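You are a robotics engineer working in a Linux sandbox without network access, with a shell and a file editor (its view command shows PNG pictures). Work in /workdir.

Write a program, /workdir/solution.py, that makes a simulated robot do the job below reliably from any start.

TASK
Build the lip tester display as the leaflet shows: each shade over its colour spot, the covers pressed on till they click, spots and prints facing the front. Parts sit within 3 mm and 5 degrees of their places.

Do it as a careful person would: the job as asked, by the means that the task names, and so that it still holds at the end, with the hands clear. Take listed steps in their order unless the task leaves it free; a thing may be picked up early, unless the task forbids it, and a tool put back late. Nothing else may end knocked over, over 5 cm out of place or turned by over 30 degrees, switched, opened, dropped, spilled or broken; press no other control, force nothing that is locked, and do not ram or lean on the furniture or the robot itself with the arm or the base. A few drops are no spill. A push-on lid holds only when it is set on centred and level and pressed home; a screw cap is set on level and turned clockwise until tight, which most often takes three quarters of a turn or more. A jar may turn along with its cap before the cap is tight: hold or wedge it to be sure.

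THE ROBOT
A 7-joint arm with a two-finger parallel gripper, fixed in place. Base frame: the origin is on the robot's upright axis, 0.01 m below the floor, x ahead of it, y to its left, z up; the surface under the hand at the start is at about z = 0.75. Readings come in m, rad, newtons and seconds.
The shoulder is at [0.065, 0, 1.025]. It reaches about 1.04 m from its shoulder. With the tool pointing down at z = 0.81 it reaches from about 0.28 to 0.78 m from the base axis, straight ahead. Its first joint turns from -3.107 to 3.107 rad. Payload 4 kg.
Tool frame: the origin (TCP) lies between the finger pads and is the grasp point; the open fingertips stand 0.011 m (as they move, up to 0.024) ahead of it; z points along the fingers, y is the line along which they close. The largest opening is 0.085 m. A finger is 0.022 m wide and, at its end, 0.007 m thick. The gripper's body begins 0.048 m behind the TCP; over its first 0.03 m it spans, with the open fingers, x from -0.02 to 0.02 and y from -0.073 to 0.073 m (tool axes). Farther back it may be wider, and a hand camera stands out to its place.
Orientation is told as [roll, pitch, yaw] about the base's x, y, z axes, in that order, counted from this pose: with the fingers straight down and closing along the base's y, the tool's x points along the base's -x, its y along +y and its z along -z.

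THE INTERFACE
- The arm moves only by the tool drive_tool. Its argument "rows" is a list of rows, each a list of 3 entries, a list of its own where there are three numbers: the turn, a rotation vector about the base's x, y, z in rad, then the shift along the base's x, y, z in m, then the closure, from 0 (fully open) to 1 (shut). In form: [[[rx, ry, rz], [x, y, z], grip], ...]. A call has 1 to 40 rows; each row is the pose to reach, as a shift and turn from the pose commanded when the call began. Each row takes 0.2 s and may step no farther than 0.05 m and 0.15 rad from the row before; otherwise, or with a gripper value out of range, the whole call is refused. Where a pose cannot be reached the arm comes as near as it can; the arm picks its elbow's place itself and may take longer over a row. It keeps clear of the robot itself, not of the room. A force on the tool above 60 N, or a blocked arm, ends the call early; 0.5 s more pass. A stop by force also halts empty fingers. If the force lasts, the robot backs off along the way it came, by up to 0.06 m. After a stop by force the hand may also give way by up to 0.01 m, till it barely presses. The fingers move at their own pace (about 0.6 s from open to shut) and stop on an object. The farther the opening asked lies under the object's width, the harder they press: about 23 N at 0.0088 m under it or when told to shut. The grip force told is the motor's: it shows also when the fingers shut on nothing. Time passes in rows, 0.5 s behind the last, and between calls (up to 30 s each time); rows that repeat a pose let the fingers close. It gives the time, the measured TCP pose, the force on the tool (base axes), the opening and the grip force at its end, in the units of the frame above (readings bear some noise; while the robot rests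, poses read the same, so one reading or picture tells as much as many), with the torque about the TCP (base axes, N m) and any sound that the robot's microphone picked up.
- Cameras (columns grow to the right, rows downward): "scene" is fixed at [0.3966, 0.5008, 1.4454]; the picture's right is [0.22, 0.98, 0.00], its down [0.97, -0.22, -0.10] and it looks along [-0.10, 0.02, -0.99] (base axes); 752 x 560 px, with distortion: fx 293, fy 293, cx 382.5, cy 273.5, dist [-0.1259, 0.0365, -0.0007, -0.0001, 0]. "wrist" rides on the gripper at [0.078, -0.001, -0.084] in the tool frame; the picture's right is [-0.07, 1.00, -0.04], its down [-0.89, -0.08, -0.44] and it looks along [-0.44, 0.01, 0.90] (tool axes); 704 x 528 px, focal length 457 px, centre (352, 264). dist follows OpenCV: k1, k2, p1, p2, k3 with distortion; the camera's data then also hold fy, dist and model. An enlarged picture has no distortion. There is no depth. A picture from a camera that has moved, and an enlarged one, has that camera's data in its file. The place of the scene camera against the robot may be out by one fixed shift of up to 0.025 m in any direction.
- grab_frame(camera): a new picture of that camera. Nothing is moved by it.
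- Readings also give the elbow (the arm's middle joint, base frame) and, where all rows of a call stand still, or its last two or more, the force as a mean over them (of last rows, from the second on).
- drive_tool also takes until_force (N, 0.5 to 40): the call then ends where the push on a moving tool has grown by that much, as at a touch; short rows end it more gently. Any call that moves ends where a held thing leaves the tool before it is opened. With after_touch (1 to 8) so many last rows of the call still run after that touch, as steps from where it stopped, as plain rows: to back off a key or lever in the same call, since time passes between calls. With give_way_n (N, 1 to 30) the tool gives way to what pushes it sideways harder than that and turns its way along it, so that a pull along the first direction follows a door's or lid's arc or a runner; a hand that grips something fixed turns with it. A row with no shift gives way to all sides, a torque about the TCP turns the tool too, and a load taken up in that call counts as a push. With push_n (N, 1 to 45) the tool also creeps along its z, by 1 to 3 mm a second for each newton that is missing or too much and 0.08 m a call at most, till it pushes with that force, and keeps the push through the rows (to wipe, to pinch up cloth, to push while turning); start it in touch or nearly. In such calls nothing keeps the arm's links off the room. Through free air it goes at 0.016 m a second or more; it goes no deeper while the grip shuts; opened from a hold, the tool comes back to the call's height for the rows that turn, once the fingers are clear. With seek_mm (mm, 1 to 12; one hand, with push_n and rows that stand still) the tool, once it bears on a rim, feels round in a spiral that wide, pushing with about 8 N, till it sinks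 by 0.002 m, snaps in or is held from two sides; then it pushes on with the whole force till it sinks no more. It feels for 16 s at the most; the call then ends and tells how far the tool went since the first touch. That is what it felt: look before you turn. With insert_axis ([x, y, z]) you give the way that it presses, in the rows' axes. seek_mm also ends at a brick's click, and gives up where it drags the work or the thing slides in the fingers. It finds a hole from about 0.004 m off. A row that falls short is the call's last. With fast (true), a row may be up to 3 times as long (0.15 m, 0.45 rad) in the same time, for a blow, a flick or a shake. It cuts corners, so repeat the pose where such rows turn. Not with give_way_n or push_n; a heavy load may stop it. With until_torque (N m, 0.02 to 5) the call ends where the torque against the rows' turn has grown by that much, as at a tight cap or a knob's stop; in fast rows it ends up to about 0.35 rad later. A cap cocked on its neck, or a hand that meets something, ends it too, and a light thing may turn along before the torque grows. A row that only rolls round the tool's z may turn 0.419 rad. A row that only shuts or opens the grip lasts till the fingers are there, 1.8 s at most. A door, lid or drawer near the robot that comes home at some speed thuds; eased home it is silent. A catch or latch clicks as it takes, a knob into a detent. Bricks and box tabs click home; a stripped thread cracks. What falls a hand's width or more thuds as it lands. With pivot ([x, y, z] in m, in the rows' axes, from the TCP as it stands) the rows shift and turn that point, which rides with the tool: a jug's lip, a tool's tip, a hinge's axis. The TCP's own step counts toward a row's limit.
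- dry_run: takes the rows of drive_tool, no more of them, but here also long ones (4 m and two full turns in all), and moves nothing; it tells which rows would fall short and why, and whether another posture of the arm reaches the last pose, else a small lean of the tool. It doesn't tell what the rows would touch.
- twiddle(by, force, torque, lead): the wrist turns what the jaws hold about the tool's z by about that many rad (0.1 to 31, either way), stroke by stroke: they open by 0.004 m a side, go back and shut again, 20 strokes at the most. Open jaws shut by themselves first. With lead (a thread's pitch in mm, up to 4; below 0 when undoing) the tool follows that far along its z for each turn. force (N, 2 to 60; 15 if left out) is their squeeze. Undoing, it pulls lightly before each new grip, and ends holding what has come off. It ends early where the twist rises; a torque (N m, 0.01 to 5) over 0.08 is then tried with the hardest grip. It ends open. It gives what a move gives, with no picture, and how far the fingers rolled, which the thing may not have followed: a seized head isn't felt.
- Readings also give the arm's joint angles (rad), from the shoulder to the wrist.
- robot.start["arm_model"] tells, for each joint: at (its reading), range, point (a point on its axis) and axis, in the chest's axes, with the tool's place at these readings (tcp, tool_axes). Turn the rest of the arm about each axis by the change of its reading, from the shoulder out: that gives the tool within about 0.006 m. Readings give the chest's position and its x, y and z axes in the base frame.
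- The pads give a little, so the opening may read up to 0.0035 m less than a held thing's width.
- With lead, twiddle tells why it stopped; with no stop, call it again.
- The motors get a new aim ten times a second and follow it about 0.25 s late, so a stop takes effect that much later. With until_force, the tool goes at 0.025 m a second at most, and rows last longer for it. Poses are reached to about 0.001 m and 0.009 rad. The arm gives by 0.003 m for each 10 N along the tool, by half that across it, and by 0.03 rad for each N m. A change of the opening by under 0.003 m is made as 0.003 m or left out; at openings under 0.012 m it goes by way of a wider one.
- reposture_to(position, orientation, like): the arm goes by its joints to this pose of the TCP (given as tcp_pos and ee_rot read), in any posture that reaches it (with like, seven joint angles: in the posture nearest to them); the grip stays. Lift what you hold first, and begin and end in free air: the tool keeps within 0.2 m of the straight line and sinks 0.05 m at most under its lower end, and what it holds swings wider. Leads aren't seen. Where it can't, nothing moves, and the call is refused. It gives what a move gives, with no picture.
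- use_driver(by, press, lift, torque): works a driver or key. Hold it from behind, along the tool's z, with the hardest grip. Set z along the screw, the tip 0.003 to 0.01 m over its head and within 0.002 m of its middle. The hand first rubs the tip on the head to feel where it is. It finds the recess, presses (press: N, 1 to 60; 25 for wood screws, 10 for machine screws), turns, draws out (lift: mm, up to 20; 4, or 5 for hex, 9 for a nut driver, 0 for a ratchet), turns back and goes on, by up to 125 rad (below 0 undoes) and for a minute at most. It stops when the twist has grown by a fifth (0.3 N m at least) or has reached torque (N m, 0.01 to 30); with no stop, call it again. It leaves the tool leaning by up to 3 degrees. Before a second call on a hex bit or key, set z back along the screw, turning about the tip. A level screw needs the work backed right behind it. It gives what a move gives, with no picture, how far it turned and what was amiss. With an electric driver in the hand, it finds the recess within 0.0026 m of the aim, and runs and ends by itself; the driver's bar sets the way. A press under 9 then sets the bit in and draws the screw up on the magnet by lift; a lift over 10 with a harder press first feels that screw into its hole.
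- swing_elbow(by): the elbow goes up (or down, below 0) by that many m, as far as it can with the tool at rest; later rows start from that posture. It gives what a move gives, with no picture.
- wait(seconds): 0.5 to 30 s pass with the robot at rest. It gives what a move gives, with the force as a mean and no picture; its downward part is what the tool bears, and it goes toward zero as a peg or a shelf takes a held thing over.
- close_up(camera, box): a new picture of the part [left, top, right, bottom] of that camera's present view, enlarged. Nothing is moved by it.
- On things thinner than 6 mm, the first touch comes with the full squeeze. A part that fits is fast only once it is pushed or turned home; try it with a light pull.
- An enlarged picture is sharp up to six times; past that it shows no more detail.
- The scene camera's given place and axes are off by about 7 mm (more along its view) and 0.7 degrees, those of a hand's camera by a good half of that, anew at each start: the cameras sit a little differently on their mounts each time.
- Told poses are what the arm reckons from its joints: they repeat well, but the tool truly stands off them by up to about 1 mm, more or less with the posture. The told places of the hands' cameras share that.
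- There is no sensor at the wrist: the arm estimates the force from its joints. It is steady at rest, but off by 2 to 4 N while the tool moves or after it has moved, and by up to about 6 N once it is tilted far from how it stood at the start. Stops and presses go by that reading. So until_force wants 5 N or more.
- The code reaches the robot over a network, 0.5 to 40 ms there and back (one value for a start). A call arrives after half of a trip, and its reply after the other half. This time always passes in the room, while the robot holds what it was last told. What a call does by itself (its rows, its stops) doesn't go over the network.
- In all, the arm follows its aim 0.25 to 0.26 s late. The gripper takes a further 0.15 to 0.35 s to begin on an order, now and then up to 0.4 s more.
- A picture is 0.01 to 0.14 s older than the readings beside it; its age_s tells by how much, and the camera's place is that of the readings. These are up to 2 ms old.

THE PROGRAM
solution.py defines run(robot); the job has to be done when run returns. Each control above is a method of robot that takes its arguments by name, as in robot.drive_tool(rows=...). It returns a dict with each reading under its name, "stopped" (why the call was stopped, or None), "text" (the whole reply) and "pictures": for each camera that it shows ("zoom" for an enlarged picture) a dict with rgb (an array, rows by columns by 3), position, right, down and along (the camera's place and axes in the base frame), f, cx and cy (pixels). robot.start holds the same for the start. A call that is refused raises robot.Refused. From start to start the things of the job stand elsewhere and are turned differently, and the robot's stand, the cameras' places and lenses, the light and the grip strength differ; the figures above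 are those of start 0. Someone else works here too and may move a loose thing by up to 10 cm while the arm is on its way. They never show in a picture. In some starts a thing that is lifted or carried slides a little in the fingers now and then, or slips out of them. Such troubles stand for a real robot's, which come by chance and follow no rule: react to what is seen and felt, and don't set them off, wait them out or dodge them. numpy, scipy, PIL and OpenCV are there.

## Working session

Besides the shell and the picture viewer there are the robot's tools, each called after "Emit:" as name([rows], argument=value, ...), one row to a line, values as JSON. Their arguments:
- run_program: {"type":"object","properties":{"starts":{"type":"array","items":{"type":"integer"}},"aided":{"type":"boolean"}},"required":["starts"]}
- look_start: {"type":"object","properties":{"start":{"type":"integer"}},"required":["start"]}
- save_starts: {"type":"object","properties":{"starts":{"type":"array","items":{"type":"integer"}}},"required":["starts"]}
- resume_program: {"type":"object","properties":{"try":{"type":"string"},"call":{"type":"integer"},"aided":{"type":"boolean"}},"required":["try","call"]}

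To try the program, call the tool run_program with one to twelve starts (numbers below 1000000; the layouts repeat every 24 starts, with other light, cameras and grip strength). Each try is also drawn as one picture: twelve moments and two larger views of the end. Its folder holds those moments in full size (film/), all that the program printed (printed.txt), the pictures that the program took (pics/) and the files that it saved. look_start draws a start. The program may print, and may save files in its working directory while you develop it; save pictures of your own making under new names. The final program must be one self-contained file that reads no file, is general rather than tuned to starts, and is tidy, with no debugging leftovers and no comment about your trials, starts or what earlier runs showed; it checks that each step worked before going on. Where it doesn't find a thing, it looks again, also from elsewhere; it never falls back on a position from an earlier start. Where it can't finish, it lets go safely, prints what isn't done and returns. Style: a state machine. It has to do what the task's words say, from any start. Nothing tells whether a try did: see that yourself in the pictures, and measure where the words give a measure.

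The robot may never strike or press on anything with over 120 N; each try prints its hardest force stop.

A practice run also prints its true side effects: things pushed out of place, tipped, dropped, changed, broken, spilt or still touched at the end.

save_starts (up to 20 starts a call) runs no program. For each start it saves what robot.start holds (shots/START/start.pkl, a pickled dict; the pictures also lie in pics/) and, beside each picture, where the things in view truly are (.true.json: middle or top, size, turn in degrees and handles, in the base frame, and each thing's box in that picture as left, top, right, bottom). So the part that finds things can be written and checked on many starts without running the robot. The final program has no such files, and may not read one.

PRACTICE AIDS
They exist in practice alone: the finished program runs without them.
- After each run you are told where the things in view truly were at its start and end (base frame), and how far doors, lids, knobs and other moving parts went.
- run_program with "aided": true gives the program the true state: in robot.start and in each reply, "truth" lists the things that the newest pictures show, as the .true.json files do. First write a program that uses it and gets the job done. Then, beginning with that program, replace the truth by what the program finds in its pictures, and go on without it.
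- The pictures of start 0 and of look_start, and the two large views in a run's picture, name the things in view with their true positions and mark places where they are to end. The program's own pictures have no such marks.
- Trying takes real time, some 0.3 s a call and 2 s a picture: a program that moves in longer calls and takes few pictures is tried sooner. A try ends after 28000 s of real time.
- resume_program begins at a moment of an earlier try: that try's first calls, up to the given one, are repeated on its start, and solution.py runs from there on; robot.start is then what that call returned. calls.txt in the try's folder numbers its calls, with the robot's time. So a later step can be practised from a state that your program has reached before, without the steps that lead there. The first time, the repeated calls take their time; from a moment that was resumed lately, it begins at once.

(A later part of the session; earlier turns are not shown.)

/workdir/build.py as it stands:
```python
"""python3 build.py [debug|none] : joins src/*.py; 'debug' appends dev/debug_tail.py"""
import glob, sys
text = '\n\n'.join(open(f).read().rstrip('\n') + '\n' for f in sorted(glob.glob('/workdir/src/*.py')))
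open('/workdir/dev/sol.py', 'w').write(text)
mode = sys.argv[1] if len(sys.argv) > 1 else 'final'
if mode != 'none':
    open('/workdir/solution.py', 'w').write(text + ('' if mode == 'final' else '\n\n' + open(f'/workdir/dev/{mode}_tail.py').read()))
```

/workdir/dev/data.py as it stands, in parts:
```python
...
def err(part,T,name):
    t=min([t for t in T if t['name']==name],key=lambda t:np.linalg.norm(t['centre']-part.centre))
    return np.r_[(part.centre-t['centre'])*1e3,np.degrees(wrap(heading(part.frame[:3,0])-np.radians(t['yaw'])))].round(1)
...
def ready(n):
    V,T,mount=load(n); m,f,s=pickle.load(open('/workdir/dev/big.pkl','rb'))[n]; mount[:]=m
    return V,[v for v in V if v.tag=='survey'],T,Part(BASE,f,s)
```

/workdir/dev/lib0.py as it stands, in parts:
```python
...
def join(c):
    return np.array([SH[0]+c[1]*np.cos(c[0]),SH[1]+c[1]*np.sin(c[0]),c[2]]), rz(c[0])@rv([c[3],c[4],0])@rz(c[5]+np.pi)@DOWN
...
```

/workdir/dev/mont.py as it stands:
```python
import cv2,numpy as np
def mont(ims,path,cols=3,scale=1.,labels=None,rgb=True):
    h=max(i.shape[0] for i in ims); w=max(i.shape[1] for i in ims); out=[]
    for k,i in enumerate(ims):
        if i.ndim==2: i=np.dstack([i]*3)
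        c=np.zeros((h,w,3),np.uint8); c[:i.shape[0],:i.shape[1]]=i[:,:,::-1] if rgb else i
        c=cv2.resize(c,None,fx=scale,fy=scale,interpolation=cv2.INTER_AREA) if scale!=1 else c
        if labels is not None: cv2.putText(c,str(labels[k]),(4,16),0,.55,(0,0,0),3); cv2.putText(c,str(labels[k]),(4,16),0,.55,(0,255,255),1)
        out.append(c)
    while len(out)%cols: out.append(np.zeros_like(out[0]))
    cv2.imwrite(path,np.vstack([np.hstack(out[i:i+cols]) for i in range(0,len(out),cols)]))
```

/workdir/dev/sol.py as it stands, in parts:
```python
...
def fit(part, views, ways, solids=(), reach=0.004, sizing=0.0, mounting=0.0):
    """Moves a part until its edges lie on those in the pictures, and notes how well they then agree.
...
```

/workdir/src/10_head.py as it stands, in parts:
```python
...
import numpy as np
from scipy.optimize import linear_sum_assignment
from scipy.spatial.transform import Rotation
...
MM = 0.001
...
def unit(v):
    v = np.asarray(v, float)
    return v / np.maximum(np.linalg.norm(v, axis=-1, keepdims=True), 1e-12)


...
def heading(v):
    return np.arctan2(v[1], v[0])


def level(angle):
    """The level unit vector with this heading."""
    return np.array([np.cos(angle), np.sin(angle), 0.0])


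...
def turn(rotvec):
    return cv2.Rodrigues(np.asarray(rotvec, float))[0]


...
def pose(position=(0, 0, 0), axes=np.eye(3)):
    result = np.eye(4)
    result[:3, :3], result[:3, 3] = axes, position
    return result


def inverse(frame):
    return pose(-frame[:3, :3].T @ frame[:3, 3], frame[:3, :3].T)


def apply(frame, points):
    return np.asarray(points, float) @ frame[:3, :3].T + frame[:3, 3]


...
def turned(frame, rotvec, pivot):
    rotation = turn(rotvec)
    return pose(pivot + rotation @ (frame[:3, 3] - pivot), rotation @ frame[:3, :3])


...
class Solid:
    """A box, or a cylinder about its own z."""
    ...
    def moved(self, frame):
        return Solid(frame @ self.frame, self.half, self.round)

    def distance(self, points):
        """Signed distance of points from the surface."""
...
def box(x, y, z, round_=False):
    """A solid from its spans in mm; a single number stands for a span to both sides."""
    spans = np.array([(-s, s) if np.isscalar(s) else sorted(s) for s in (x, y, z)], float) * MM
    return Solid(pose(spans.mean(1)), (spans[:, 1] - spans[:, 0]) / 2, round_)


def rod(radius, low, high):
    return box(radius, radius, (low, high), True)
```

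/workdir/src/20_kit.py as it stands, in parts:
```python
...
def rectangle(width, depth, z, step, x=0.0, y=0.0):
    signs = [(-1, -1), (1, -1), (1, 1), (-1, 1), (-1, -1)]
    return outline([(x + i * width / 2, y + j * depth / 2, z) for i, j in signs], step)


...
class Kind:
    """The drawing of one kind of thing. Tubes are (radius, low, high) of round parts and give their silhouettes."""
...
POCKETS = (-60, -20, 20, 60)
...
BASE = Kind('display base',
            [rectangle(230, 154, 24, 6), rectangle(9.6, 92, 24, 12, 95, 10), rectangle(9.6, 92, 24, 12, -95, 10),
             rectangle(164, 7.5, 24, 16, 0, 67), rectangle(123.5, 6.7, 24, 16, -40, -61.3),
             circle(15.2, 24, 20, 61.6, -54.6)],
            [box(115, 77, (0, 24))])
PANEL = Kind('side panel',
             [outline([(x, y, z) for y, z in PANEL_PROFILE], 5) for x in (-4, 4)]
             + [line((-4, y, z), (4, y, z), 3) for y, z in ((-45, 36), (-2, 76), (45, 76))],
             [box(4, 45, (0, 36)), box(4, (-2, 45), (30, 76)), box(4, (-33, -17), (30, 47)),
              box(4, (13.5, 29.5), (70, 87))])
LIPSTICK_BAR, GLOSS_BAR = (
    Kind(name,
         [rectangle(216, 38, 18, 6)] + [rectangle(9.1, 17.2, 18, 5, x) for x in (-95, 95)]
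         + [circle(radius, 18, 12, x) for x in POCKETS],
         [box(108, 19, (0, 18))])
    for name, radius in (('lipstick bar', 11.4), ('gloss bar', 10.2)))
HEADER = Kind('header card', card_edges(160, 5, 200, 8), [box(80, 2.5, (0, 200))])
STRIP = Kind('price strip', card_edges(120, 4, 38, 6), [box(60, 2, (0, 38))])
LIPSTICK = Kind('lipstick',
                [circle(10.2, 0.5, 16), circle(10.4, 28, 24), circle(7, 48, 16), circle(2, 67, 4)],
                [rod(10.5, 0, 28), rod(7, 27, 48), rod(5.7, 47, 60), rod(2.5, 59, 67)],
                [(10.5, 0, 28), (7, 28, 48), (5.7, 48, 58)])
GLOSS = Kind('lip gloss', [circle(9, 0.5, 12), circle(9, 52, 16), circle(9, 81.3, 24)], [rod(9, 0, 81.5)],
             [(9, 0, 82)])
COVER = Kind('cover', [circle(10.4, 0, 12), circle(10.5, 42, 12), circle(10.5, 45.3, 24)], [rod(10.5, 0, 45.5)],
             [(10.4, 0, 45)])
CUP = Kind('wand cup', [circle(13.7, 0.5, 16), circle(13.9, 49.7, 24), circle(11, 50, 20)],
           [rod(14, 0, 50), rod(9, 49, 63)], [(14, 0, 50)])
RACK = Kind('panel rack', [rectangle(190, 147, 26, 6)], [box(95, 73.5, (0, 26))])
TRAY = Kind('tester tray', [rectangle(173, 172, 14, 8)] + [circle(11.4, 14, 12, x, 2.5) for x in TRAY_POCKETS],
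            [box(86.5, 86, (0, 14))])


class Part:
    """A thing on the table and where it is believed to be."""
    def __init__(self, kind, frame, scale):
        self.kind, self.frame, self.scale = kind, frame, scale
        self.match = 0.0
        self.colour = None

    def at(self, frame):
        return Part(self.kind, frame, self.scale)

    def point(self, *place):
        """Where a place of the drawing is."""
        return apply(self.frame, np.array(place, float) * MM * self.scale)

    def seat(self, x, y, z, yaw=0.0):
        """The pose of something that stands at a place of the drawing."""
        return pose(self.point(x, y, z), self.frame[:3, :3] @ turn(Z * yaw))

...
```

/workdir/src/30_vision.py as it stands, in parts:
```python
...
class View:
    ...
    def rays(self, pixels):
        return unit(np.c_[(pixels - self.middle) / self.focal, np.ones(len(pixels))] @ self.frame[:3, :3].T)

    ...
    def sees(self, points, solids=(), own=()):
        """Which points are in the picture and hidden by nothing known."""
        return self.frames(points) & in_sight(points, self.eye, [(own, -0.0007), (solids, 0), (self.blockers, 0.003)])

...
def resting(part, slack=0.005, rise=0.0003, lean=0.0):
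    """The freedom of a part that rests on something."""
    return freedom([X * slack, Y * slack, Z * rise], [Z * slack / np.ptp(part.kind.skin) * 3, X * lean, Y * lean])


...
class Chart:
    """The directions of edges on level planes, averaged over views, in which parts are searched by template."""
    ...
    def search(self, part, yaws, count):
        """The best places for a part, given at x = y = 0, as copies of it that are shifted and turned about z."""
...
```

View /tmp/a.png

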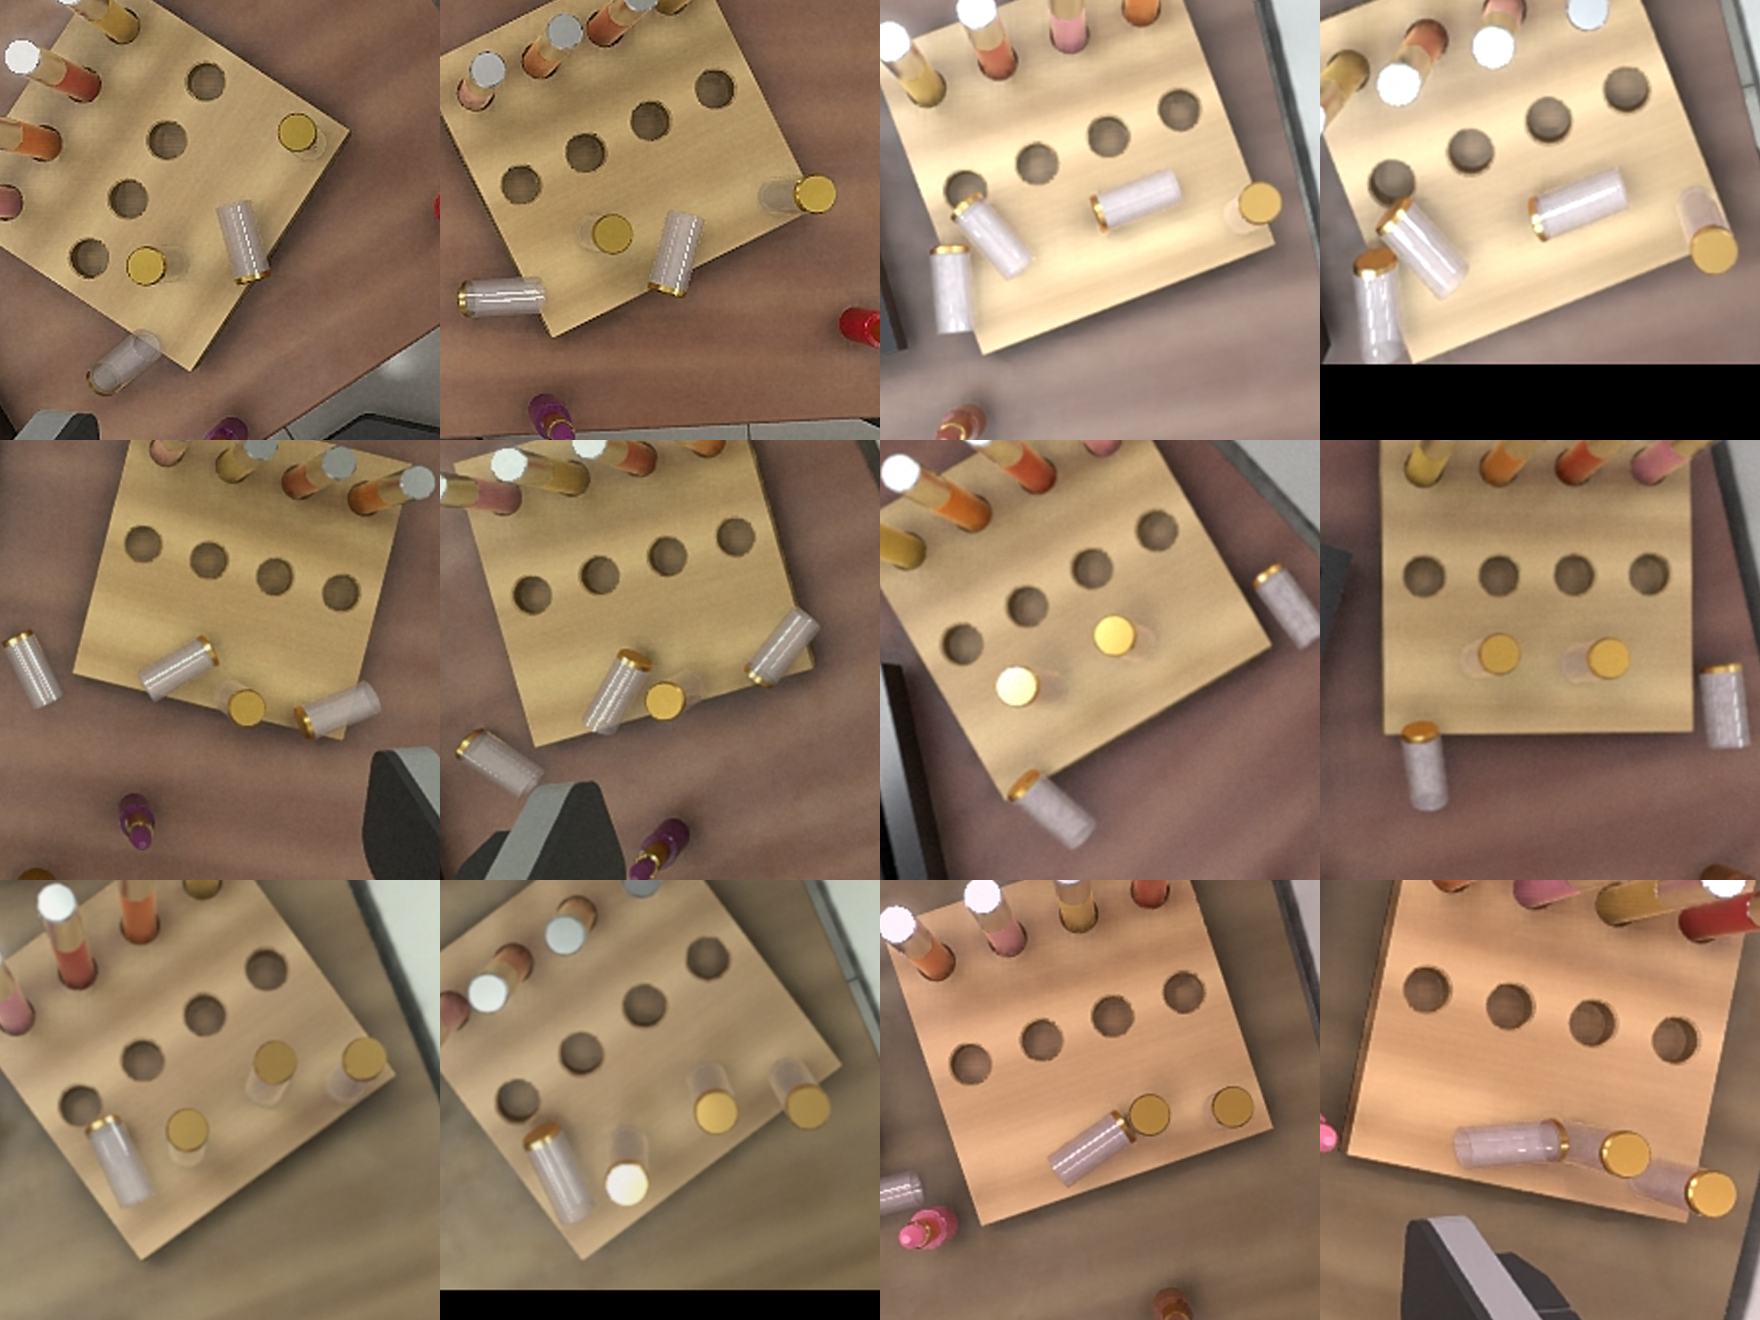

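```bash
cd /workdir && python3 - <<'E'
s=open('src/20_kit.py').read()
s=s.replace("""RACK = Kind('panel rack', [rectangle(190, 147, 26, 6)], [box(95, 73.5, (0, 26))])
""","""RACK = Kind('panel rack', [rectangle(190, 150, 26, 6, 0, 1.5)], [box(95, (-73.5, 76.5), (0, 26))])
FULL_RACK = Kind('full rack', [RACK.edges, rectangle(120, 4, 43, 10, 0, -56.5), rectangle(160, 5, 205, 10, 0, 56.5)],
                 RACK.solids)
""")
s=s.replace("""        self.match = 0.0
        self.colour = None
""","""        self.match = 0.0
        self.colour = None
        self.holder = None
""")
s=s.replace("""            [box(86.5, 86, (0, 14))])
""","""            [box(86.5, 86, (0, 14))])
BARS = (LIPSTICK_BAR, GLOSS_BAR)
RACK_SLOTS = ((STRIP, -56.5, 0.0), (PANEL, -19.4, np.pi / 2), (PANEL, 19.4, np.pi / 2), (HEADER, 56.5, 0.0))
""")
open('src/20_kit.py','w').write(s)
E
cat > src/40_scene.py <<'E'
# ---------------------------------------------------------------- colours

def tint(rgb):
    """A colour without its brightness."""
    rgb = np.asarray(rgb, float) + 4
    return rgb / rgb.sum(-1, keepdims=True)


def side_colour(part, views, solids, low, high):
    """The colour of a round part's side between two heights of its drawing, or None where no view shows it."""
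    samples = []
    for view in views:
        eye = apply(inverse(part.frame), view.eye)
        if np.hypot(eye[0], eye[1]) > 0.3 * abs(eye[2]):
            points = np.array([part.point(*level(heading(eye) + side) * part.kind.tubes[0][0] + Z * z)
                               for side in (-0.6, -0.3, 0.3, 0.6) for z in np.linspace(low, high, 6)])
            samples.extend(view.colours(points)[view.sees(points, solids)])
    return np.median(samples, axis=0) if len(samples) > 8 else None


def face_colours(part, views, solids, places, normal):
    """The colours at places of a flat face in the view that shows them best, or None."""
    points, normal = np.array([part.point(*place) for place in places]), part.frame[:3, :3] @ normal
    for view in sorted(views, key=lambda v: -unit(v.eye - points.mean(0)) @ normal):
        if unit(view.eye - points.mean(0)) @ normal > 0.22 and view.sees(points, solids).all():
            return view.colours(points)
    return None


def spot_colours(bar, views, solids):
    """The colours of the spots on the bar's front: none if it is plain, None if it is not seen."""
    places = [(x + dx, -19, z) for x in POCKETS + (-95, -85, 85, 95) for dx in (-4, 0, 4) for z in (8, 9, 10)]
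    colours = face_colours(bar, views, solids, places, -Y)
    if colours is None:
        return None
    colours = np.median(colours.reshape(8, 9, 3), axis=1)
    contrast = np.linalg.norm(tint(colours[:4]) - np.median(tint(colours[4:]), axis=0), axis=1)
    return list(colours[:4]) if np.median(contrast) > 0.09 else []


def print_contrast(card, views, solids):
    """How much the colour changes over the card's front, or None if that is not seen."""
    width, thickness, height = card.kind.solids[0].half / MM * 2
    heights = np.linspace(max(25, height * 0.6), height * 0.88, 8)
    places = [(x, -thickness / 2, z) for x in np.linspace(-0.4, 0.4, 40) * width for z in heights]
    colours = face_colours(card, views, solids, places, -Y)
    if colours is None:
        return None
    shades = np.log(colours.sum(1) + 30).reshape(40, 8)
    return np.abs(np.diff(shades, axis=0)).mean(0).max()


def top_up(part, views, solids):
    """Tells the ends of a lying tube apart by their colour and turns it over if need be."""
    height = part.kind.height / MM
    foot, top = (side_colour(part, views, solids, z, z + 2) for z in (1, height - 3))
    if foot is not None and top is not None and (tint(top).min() < tint(foot).min()) != (part.kind is COVER):
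        part.frame = turned(part.frame, part.frame[:3, 0] * np.pi, part.centre)


# ---------------------------------------------------------------- other things on the table

def textured_points(views):
    """Points in space from features that two views share."""
    sift, matcher, points = cv2.SIFT_create(700), cv2.BFMatcher(), [np.zeros((0, 3))]
    features = [(view, *sift.detectAndCompute(cv2.cvtColor(view.rgb, cv2.COLOR_RGB2GRAY), None)) for view in views]
    for (a, keys_a, marks_a), (b, keys_b, marks_b) in itertools.combinations(features, 2):
        if min(len(keys_a), len(keys_b)) < 10 or not 0.08 < np.linalg.norm(a.eye - b.eye) < 0.4:
            continue
        pairs = [m for m, n in matcher.knnMatch(marks_a, marks_b, k=2) if m.distance < 0.8 * n.distance]
        if pairs:
            ray_a = a.rays(np.array([keys_a[m.queryIdx].pt for m in pairs]))
            ray_b = b.rays(np.array([keys_b[m.trainIdx].pt for m in pairs]))
            normal, base = np.cross(ray_a, ray_b), b.eye - a.eye
            depth = (np.cross(base, ray_b) * normal).sum(1) / np.maximum((normal ** 2).sum(1), 1e-9)
            good = (np.abs(unit(normal) @ base) < 0.0012) & (depth > 0.1) & (depth < 0.8)
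            points.append((a.eye + depth[:, None] * ray_a)[good])
    return np.unique(np.vstack(points).round(3), axis=0)


def board_through(points, floor):
    """The leaning board that most of the points lie on, or None."""
    triples = points[np.random.default_rng(0).integers(len(points), size=(300, 3))]
    normals = unit(np.cross(triples[:, 1] - triples[:, 0], triples[:, 2] - triples[:, 0]))
    on = np.abs(normals @ points.T - (normals * triples[:, 0]).sum(1, keepdims=True)) < 0.004
    on &= (np.hypot(normals[:, 0], normals[:, 1]) > 0.4)[:, None]
    points = points[on[on.sum(1).argmax()]]
    if len(points) < 15:
        return None
    middle = points.mean(0)
    normal = np.linalg.svd(points - middle, full_matrices=False)[2][2]
    normal *= np.sign(normal[2])
    across = unit(np.cross(Z, normal))
    up = np.cross(normal, across)
    foot = middle + up * (floor - middle[2]) / up[2]
    along = (points - foot) @ across / MM
    return box((along.min() - 45, along.max() + 45), (-10, 420), (-60, 2)).moved(pose(foot, np.c_[across, up, normal]))


def clutter_in(views, known, floor):
    """Solids for the printed things that are not of the kit: leaflets and cartons."""
    points = textured_points(views)
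    keep = points[:, 2] > floor + 0.012
    for solid in known:
        keep &= solid.distance(points) > 0.015
    points, solids = points[keep], []
    if len(points) < 2:
        return solids
    groups = fclusterdata(points, 0.07, 'distance')
    for group in (points[groups == label] for label in np.unique(groups)):
        if len(group) >= 15 and group[:, 2].max() > floor + 0.07:
            solids.append(board_through(group, floor))
        elif len(group) >= 8 and np.median(group[:, 2]) < floor + 0.06:
            middle = np.median(group, axis=0)
            solids.append(rod(28, (floor - middle[2]) / MM, 0).moved(pose(middle)))
    return [solid for solid in solids if solid]


# ---------------------------------------------------------------- the table

STANDING, LYING = np.eye(3), turn(Y * np.pi / 2)
FOUND = 0.5


class Scene:
    """All that is known about the table."""

    def __init__(self, base):
        self.base, self.parts, self.clutter = base, [base], []
        self.floor, self.scale = base.frame[2, 3], base.scale

    def all(self, kind):
        return [part for part in self.parts if part.kind is kind]

    def add(self, part, holder=None):
        part.holder = holder
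        self.parts.append(part)
        return part

    def group(self, part):
        """The part and all that it carries."""
        return [part] + [p for child in self.parts if child.holder is part for p in self.group(child)]

    def move(self, part, frame):
        change = frame @ inverse(part.frame)
        for member in self.group(part):
            member.frame = change @ member.frame

    def solids(self, but=()):
        return [solid for part in self.parts if part not in but for solid in part.solids()]

    def obstacles(self, but=()):
        return self.solids(but) + self.clutter + [Solid(pose(Z * (self.floor - 0.1)), (3, 3, 0.1))]

    def surfaces(self):
        """The heights of the level surfaces on which something may rest."""
        return [self.floor] + [p.point(0, 0, p.kind.height / MM)[2] for p in self.parts if p.kind in (TRAY, BASE)]

    def candidates(self, kind, chart, attitude, heights, count, but=()):
        """The likeliest places of a kind of thing that no known part takes up, fitted to the chart's views."""
        solids, found = self.solids(but), []
        size = np.ptp(kind.skin, axis=0).max()
        standing = attitude is STANDING
        yaws = [0.0] if kind.tubes and standing else np.arange(0, 2 * np.pi, 2.5 * chart.cell / size)
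        for height in heights:
            frame = pose(Z * (height - (kind.skin @ attitude[2]).min() * self.scale), attitude)
            places = [place for place in chart.search(Part(kind, frame, self.scale), yaws, 3 * count)
                      if not self.taken(place, solids)]
            for part in places[:count]:
                ways = resting(part, 0.003) if standing else resting(part, 0.003, 0.004, 0.004 / size)
                fit(part, chart.views, ways, solids)
                if not standing and kind in (COVER, GLOSS) and part.match > 0.35:
                    top_up(part, chart.views, solids)
                    fit(part, chart.views, ways, solids, reach=0.003)
                found.append(part)
        return sorted(found, key=lambda part: -part.match)

    @staticmethod
    def taken(part, solids):
        """Whether the middle of the part lies in or against one of the solids."""
        room = 0.6 * part.kind.solids[0].half.min()
        return any(np.linalg.norm(s.centre - part.centre) < s.radius + room and s.distance(part.centre) < room
                   for s in solids)

    def adopt(self, candidates, count):
        """Adds the best of the candidates that keep clear of each other, up to a count."""
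        added = []
        for part in sorted(candidates, key=lambda part: -part.match):
            if len(added) < count and part.match > FOUND and not self.taken(part, self.solids()):
                added.append(self.add(part))
        return added
E
sed -i 's/^from scipy.optimize/from scipy.cluster.hierarchy import fclusterdata\nfrom scipy.optimize/' src/10_head.py
python3 build.py none; cd dev; cat > t11.py <<'E'
from data import *
def f2(x): return 'None' if x is None else '%.3f'%x
for n in map(int,sys.argv[1:]):
    V,S,T,b=ready(n); sc=Scene(b); t0=time.time(); o=f'{n}'
    ch=Chart(V,(-.2,-.45),(1.,1.),.004)
    def top(C,k): return ' '.join('%d'%(c.match*100) for c in C[:k])
    C=sc.candidates(FULL_RACK,ch,STANDING,[sc.floor],4); o+=' rack '+top(C,2)
    rack=sc.add(Part(RACK,C[0].frame,sc.scale))
    for k,y,yaw in RACK_SLOTS: sc.add(Part(k,rack.seat(0,y,5,yaw),sc.scale),rack)
    for p in sc.all(PANEL):
        C=sorted([fit(p.at(p.seat(0,0,0,y)),V,resting(p,.001),sc.solids([p]),reach=.002) for y in (0,np.pi)],key=lambda c:-c.match); p.frame=C[0].frame
        o+=' pan '+top(C,2)+(' WRONG' if abs(err(p,T,'stepped side panel')).max()>3 else '')
    for p in sc.all(STRIP)+sc.all(HEADER): o+=' '+p.kind.name[0]+' '+' '.join(f2(print_contrast(p.at(p.seat(0,0,0,y)),V,sc.solids([p]))) for y in (0,np.pi))
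    C=sc.candidates(TRAY,ch,STANDING,[sc.floor],3); o+=' tray '+top(C,2); tray=sc.add(C[0])
    C=sorted(sum([sc.candidates(k,ch,STANDING,[sc.floor],3) for k in BARS[:1]],[]),key=lambda c:-c.match); o+=' bar '+top(C,3); bars=sc.adopt(C,2)
    t1=time.time(); ch=Chart(V,(-.2,-.45),(1.,1.),.002)
    C=sc.candidates(CUP,ch,STANDING,[sc.floor],10); o+=' cup '+top(C,2); sc.adopt(C,1)
    c2=Chart(V,tray.centre-.2,tray.centre+.2,.0015)
    C=sc.candidates(GLOSS,c2,STANDING,[sc.floor+.005*sc.scale],12); o+=' gl '+top(C,5); sc.adopt(C,4)
    C=sc.candidates(LIPSTICK,ch,STANDING,[sc.floor],100); o+=' lip '+top(C,5); sc.adopt(C,4); t2=time.time()
    C=sc.candidates(COVER,c2,STANDING,sc.surfaces()[::2],10)+sc.candidates(COVER,c2,LYING,sc.surfaces()[::2],15); A=sc.adopt(C,4); rest=sorted([c for c in C if not sc.taken(c,sc.solids())],key=lambda c:-c.match)
    o+=' cov '+' '.join('%d%s'%(c.match*100,'sl'[not c.upright]) for c in A)+' | '+top(rest,1); t3=time.time()
    sc.clutter=clutter_in(V,sc.solids(),sc.floor); o+=' clut '+''.join('Bo'[s.round] for s in sc.clutter)
    bad=[p.kind.name for p in sc.parts for nm in [{'lipstick':'matt lipstick','lip gloss':'sealed lip gloss','wand cup':'wand cup'}.get(p.kind.name)] if nm and abs(err(p,T,nm)[:3]).max()>3.5]
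    print(o,bad or '','t %d %d %d %d'%(t1-t0,t2-t1,t3-t2,time.time()-t3),flush=True)
    pickle.dump(([(p.kind.name,p.frame) for p in sc.parts],[(s.frame,s.half,s.round) for s in sc.clutter]),open(f'/tmp/sc{n}.pkl','wb'))
E
export OMP_NUM_THREADS=1; (python3 t11.py $(seq 24 35) > /tmp/o1 2>&1 &  python3 t11.py $(seq 36 47) > /tmp/o2 2>&1; wait); cat /tmp/o1 /tmp/o2
```

```text
24 rack 91 62 pan 71 20 pan 63 21 p 0.252 None h None None tray 78 37 bar 94 69 59 cup 85 33 gl 72 60 60 59 43 lip 78 75 73 73 37 cov 70s 69s 62s 58s | 33 clut oB  t 7 4 2 1
25 rack 87 54 pan 84 33 pan 74 22 p 0.108 None h 0.010 None tray 80 45 bar 97 75 55 cup 85 42 gl 74 68 66 57 41 lip 85 83 79 66 37 cov 73s 70s 61s 59l | 32 clut B  t 8 4 3 1
26 rack 90 53 pan 74 27 pan 68 22 p 0.194 None h None None tray 78 46 bar 97 79 52 cup 80 26 gl 65 65 60 57 42 lip 82 74 74 61 36 cov 65s 57s 57s 56s | 34 clut B  t 8 4 2 1
27 rack 88 56 pan 80 29 pan 74 30 p 0.170 None h None None tray 78 44 bar 98 83 62 cup 76 45 gl 65 64 62 62 51 lip 74 71 63 60 52 cov 67s 64l | 45 clut ooB ['lipstick'] t 8 4 2 1
28 rack 90 63 pan 75 23 pan 68 36 p 0.377 None h 0.014 None tray 74 40 bar 96 85 67 cup 81 26 gl 72 64 64 63 35 lip 78 76 76 69 45 cov 77s 66s 55l 50l | 35 clut B  t 7 4 2 1
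29 rack 88 61 pan 72 22 pan 77 34 p None None h 0.016 None tray 79 46 bar 96 80 66 cup 83 30 gl 74 72 69 67 38 lip 77 75 74 63 36 cov 70s 64s 63s 62s | 32 clut B  t 7 4 2 0
30 rack 87 59 pan 69 17 pan 72 16 p None None h 0.009 None tray 79 43 bar 94 75 74 cup 88 29 gl 67 65 65 58 40 lip 84 80 76 75 36 cov 64l 62s 53s 51s | 34 clut o  t 10 3 2 1
31 rack 91 57 pan 74 24 pan 72 22 p 0.268 0.042 h None None tray 74 43 bar 92 80 68 cup 81 41 gl 70 65 63 61 46 lip 86 80 77 68 31 cov 67s 66s 65l 51l | 30 clut B  t 10 5 4 1
32 rack 87 54 pan 77 28 pan 77 32 p 0.242 None h None None tray 70 43 bar 90 77 58 cup 84 23 gl 73 70 68 67 35 lip 78 77 77 72 50 cov 65s 61l 55l | 37 clut oB  t 14 5 3 1
33 rack 86 54 pan 59 23 pan 62 24 p None 0.038 h 0.011 None tray 82 45 bar 97 80 47 cup 84 40 gl 72 64 60 58 39 lip 73 72 67 67 43 cov 66s 65l 62s 62s | 31 clut B  t 11 4 3 1
34 rack 83 53 pan 74 23 pan 73 21 p 0.208 None h 0.006 None tray 76 39 bar 89 74 54 cup 74 27 gl 72 66 60 55 36 lip 74 73 66 63 43 cov 62s 60s 58s 56l | 44 clut ooB  t 10 5 3 1
35 rack 90 58 pan 80 24 pan 79 36 p 0.206 None h None None tray 84 49 bar 95 82 64 cup 88 39 gl 74 68 63 62 48 lip 84 80 80 78 41 cov 75s 63s 59l 56s | 31 clut B  t 10 5 3 1
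36 rack 88 55 pan 75 33 pan 68 16 p 0.134 None h None None tray 75 42 bar 94 75 66 cup 82 48 gl 67 66 63 62 53 lip 76 75 71 64 42 cov 58l 58s 54s 52s | 30 clut ooB  t 9 4 3 1
37 rack 92 53 pan 82 37 pan 77 20 p 0.357 0.035 h 0.019 None tray 84 47 bar 94 81 53 cup 87 27 gl 70 68 66 64 41 lip 84 83 78 76 43 cov 71s 67s 61s | 40 clut oB  t 11 4 2 1
38 rack 91 62 pan 72 30 pan 64 33 p None 0.063 h None None tray 80 48 bar 95 82 57 cup 88 38 gl 73 70 70 62 44 lip 81 80 76 74 40 cov 71s 70s 66s 63s | 33 clut B  t 11 4 2 1
39 rack 84 49 pan 75 31 pan 69 27 p 0.186 None h None None tray 77 46 bar 94 73 65 cup 82 27 gl 68 67 65 60 38 lip 78 68 66 55 33 cov 69l 62s 62l 57s | 34 clut ooB  t 11 4 3 1
40 rack 88 59 pan 69 22 pan 76 30 p None 0.029 h 0.012 None tray 84 49 bar 96 79 54 cup 77 31 gl 71 71 67 62 41 lip 76 76 74 68 43 cov 62s 60l | 47 clut B  t 9 4 2 1
41 rack 84 58 pan 71 23 pan 65 28 p None None h None None tray 84 41 bar 88 77 69 cup 77 24 gl 68 64 61 56 36 lip 74 71 66 46 31 cov 60s 57l 56s 55s | 48 clut B  t 9 4 2 0
42 rack 92 55 pan 73 23 pan 73 22 p 0.172 0.016 h None None tray 85 45 bar 92 75 46 cup 83 33 gl 66 65 64 59 39 lip 81 78 78 73 38 cov 70s 69s 67s | 39 clut ooB  t 12 5 3 1
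43 rack 61 50 pan 22 16 WRONG pan 33 15 WRONG p 0.025 None h 0.005 None tray 88 50 bar 95 74 55 cup 82 28 gl 68 61 57 57 42 lip 75 73 69 67 42 cov 64s 54s 53s | 43 clut oB  t 13 5 2 1
44 rack 88 64 pan 67 22 pan 74 38 p None 0.023 h None None tray 81 47 bar 98 76 67 cup 80 25 gl 71 66 65 64 38 lip 82 80 78 77 35 cov 66s 64s 64s | 37 clut Boo  t 9 6 3 1
45 rack 92 61 pan 75 23 pan 65 29 p 0.216 None h None None tray 83 46 bar 95 73 56 cup 83 35 gl 65 63 61 58 40 lip 81 73 70 67 43 cov 68s 64s 60s 57s | 47 clut oB  t 12 5 3 1
46 rack 90 61 pan 76 18 pan 74 32 p 0.234 None h None None tray 78 42 bar 97 80 62 cup 81 36 gl 67 65 62 61 44 lip 81 80 79 76 44 cov 68s 64s 58l 50s | 36 clut oB  t 10 7 3 1
47 rack 82 53 pan 81 26 pan 74 25 p 0.113 None h None 0.295 tray 74 43 bar 95 72 62 cup 87 29 gl 73 63 62 48 39 lip 78 72 70 62 34 cov 64s 60s 58s 51l | 37 clut ooB  t 8 4 2 1
```

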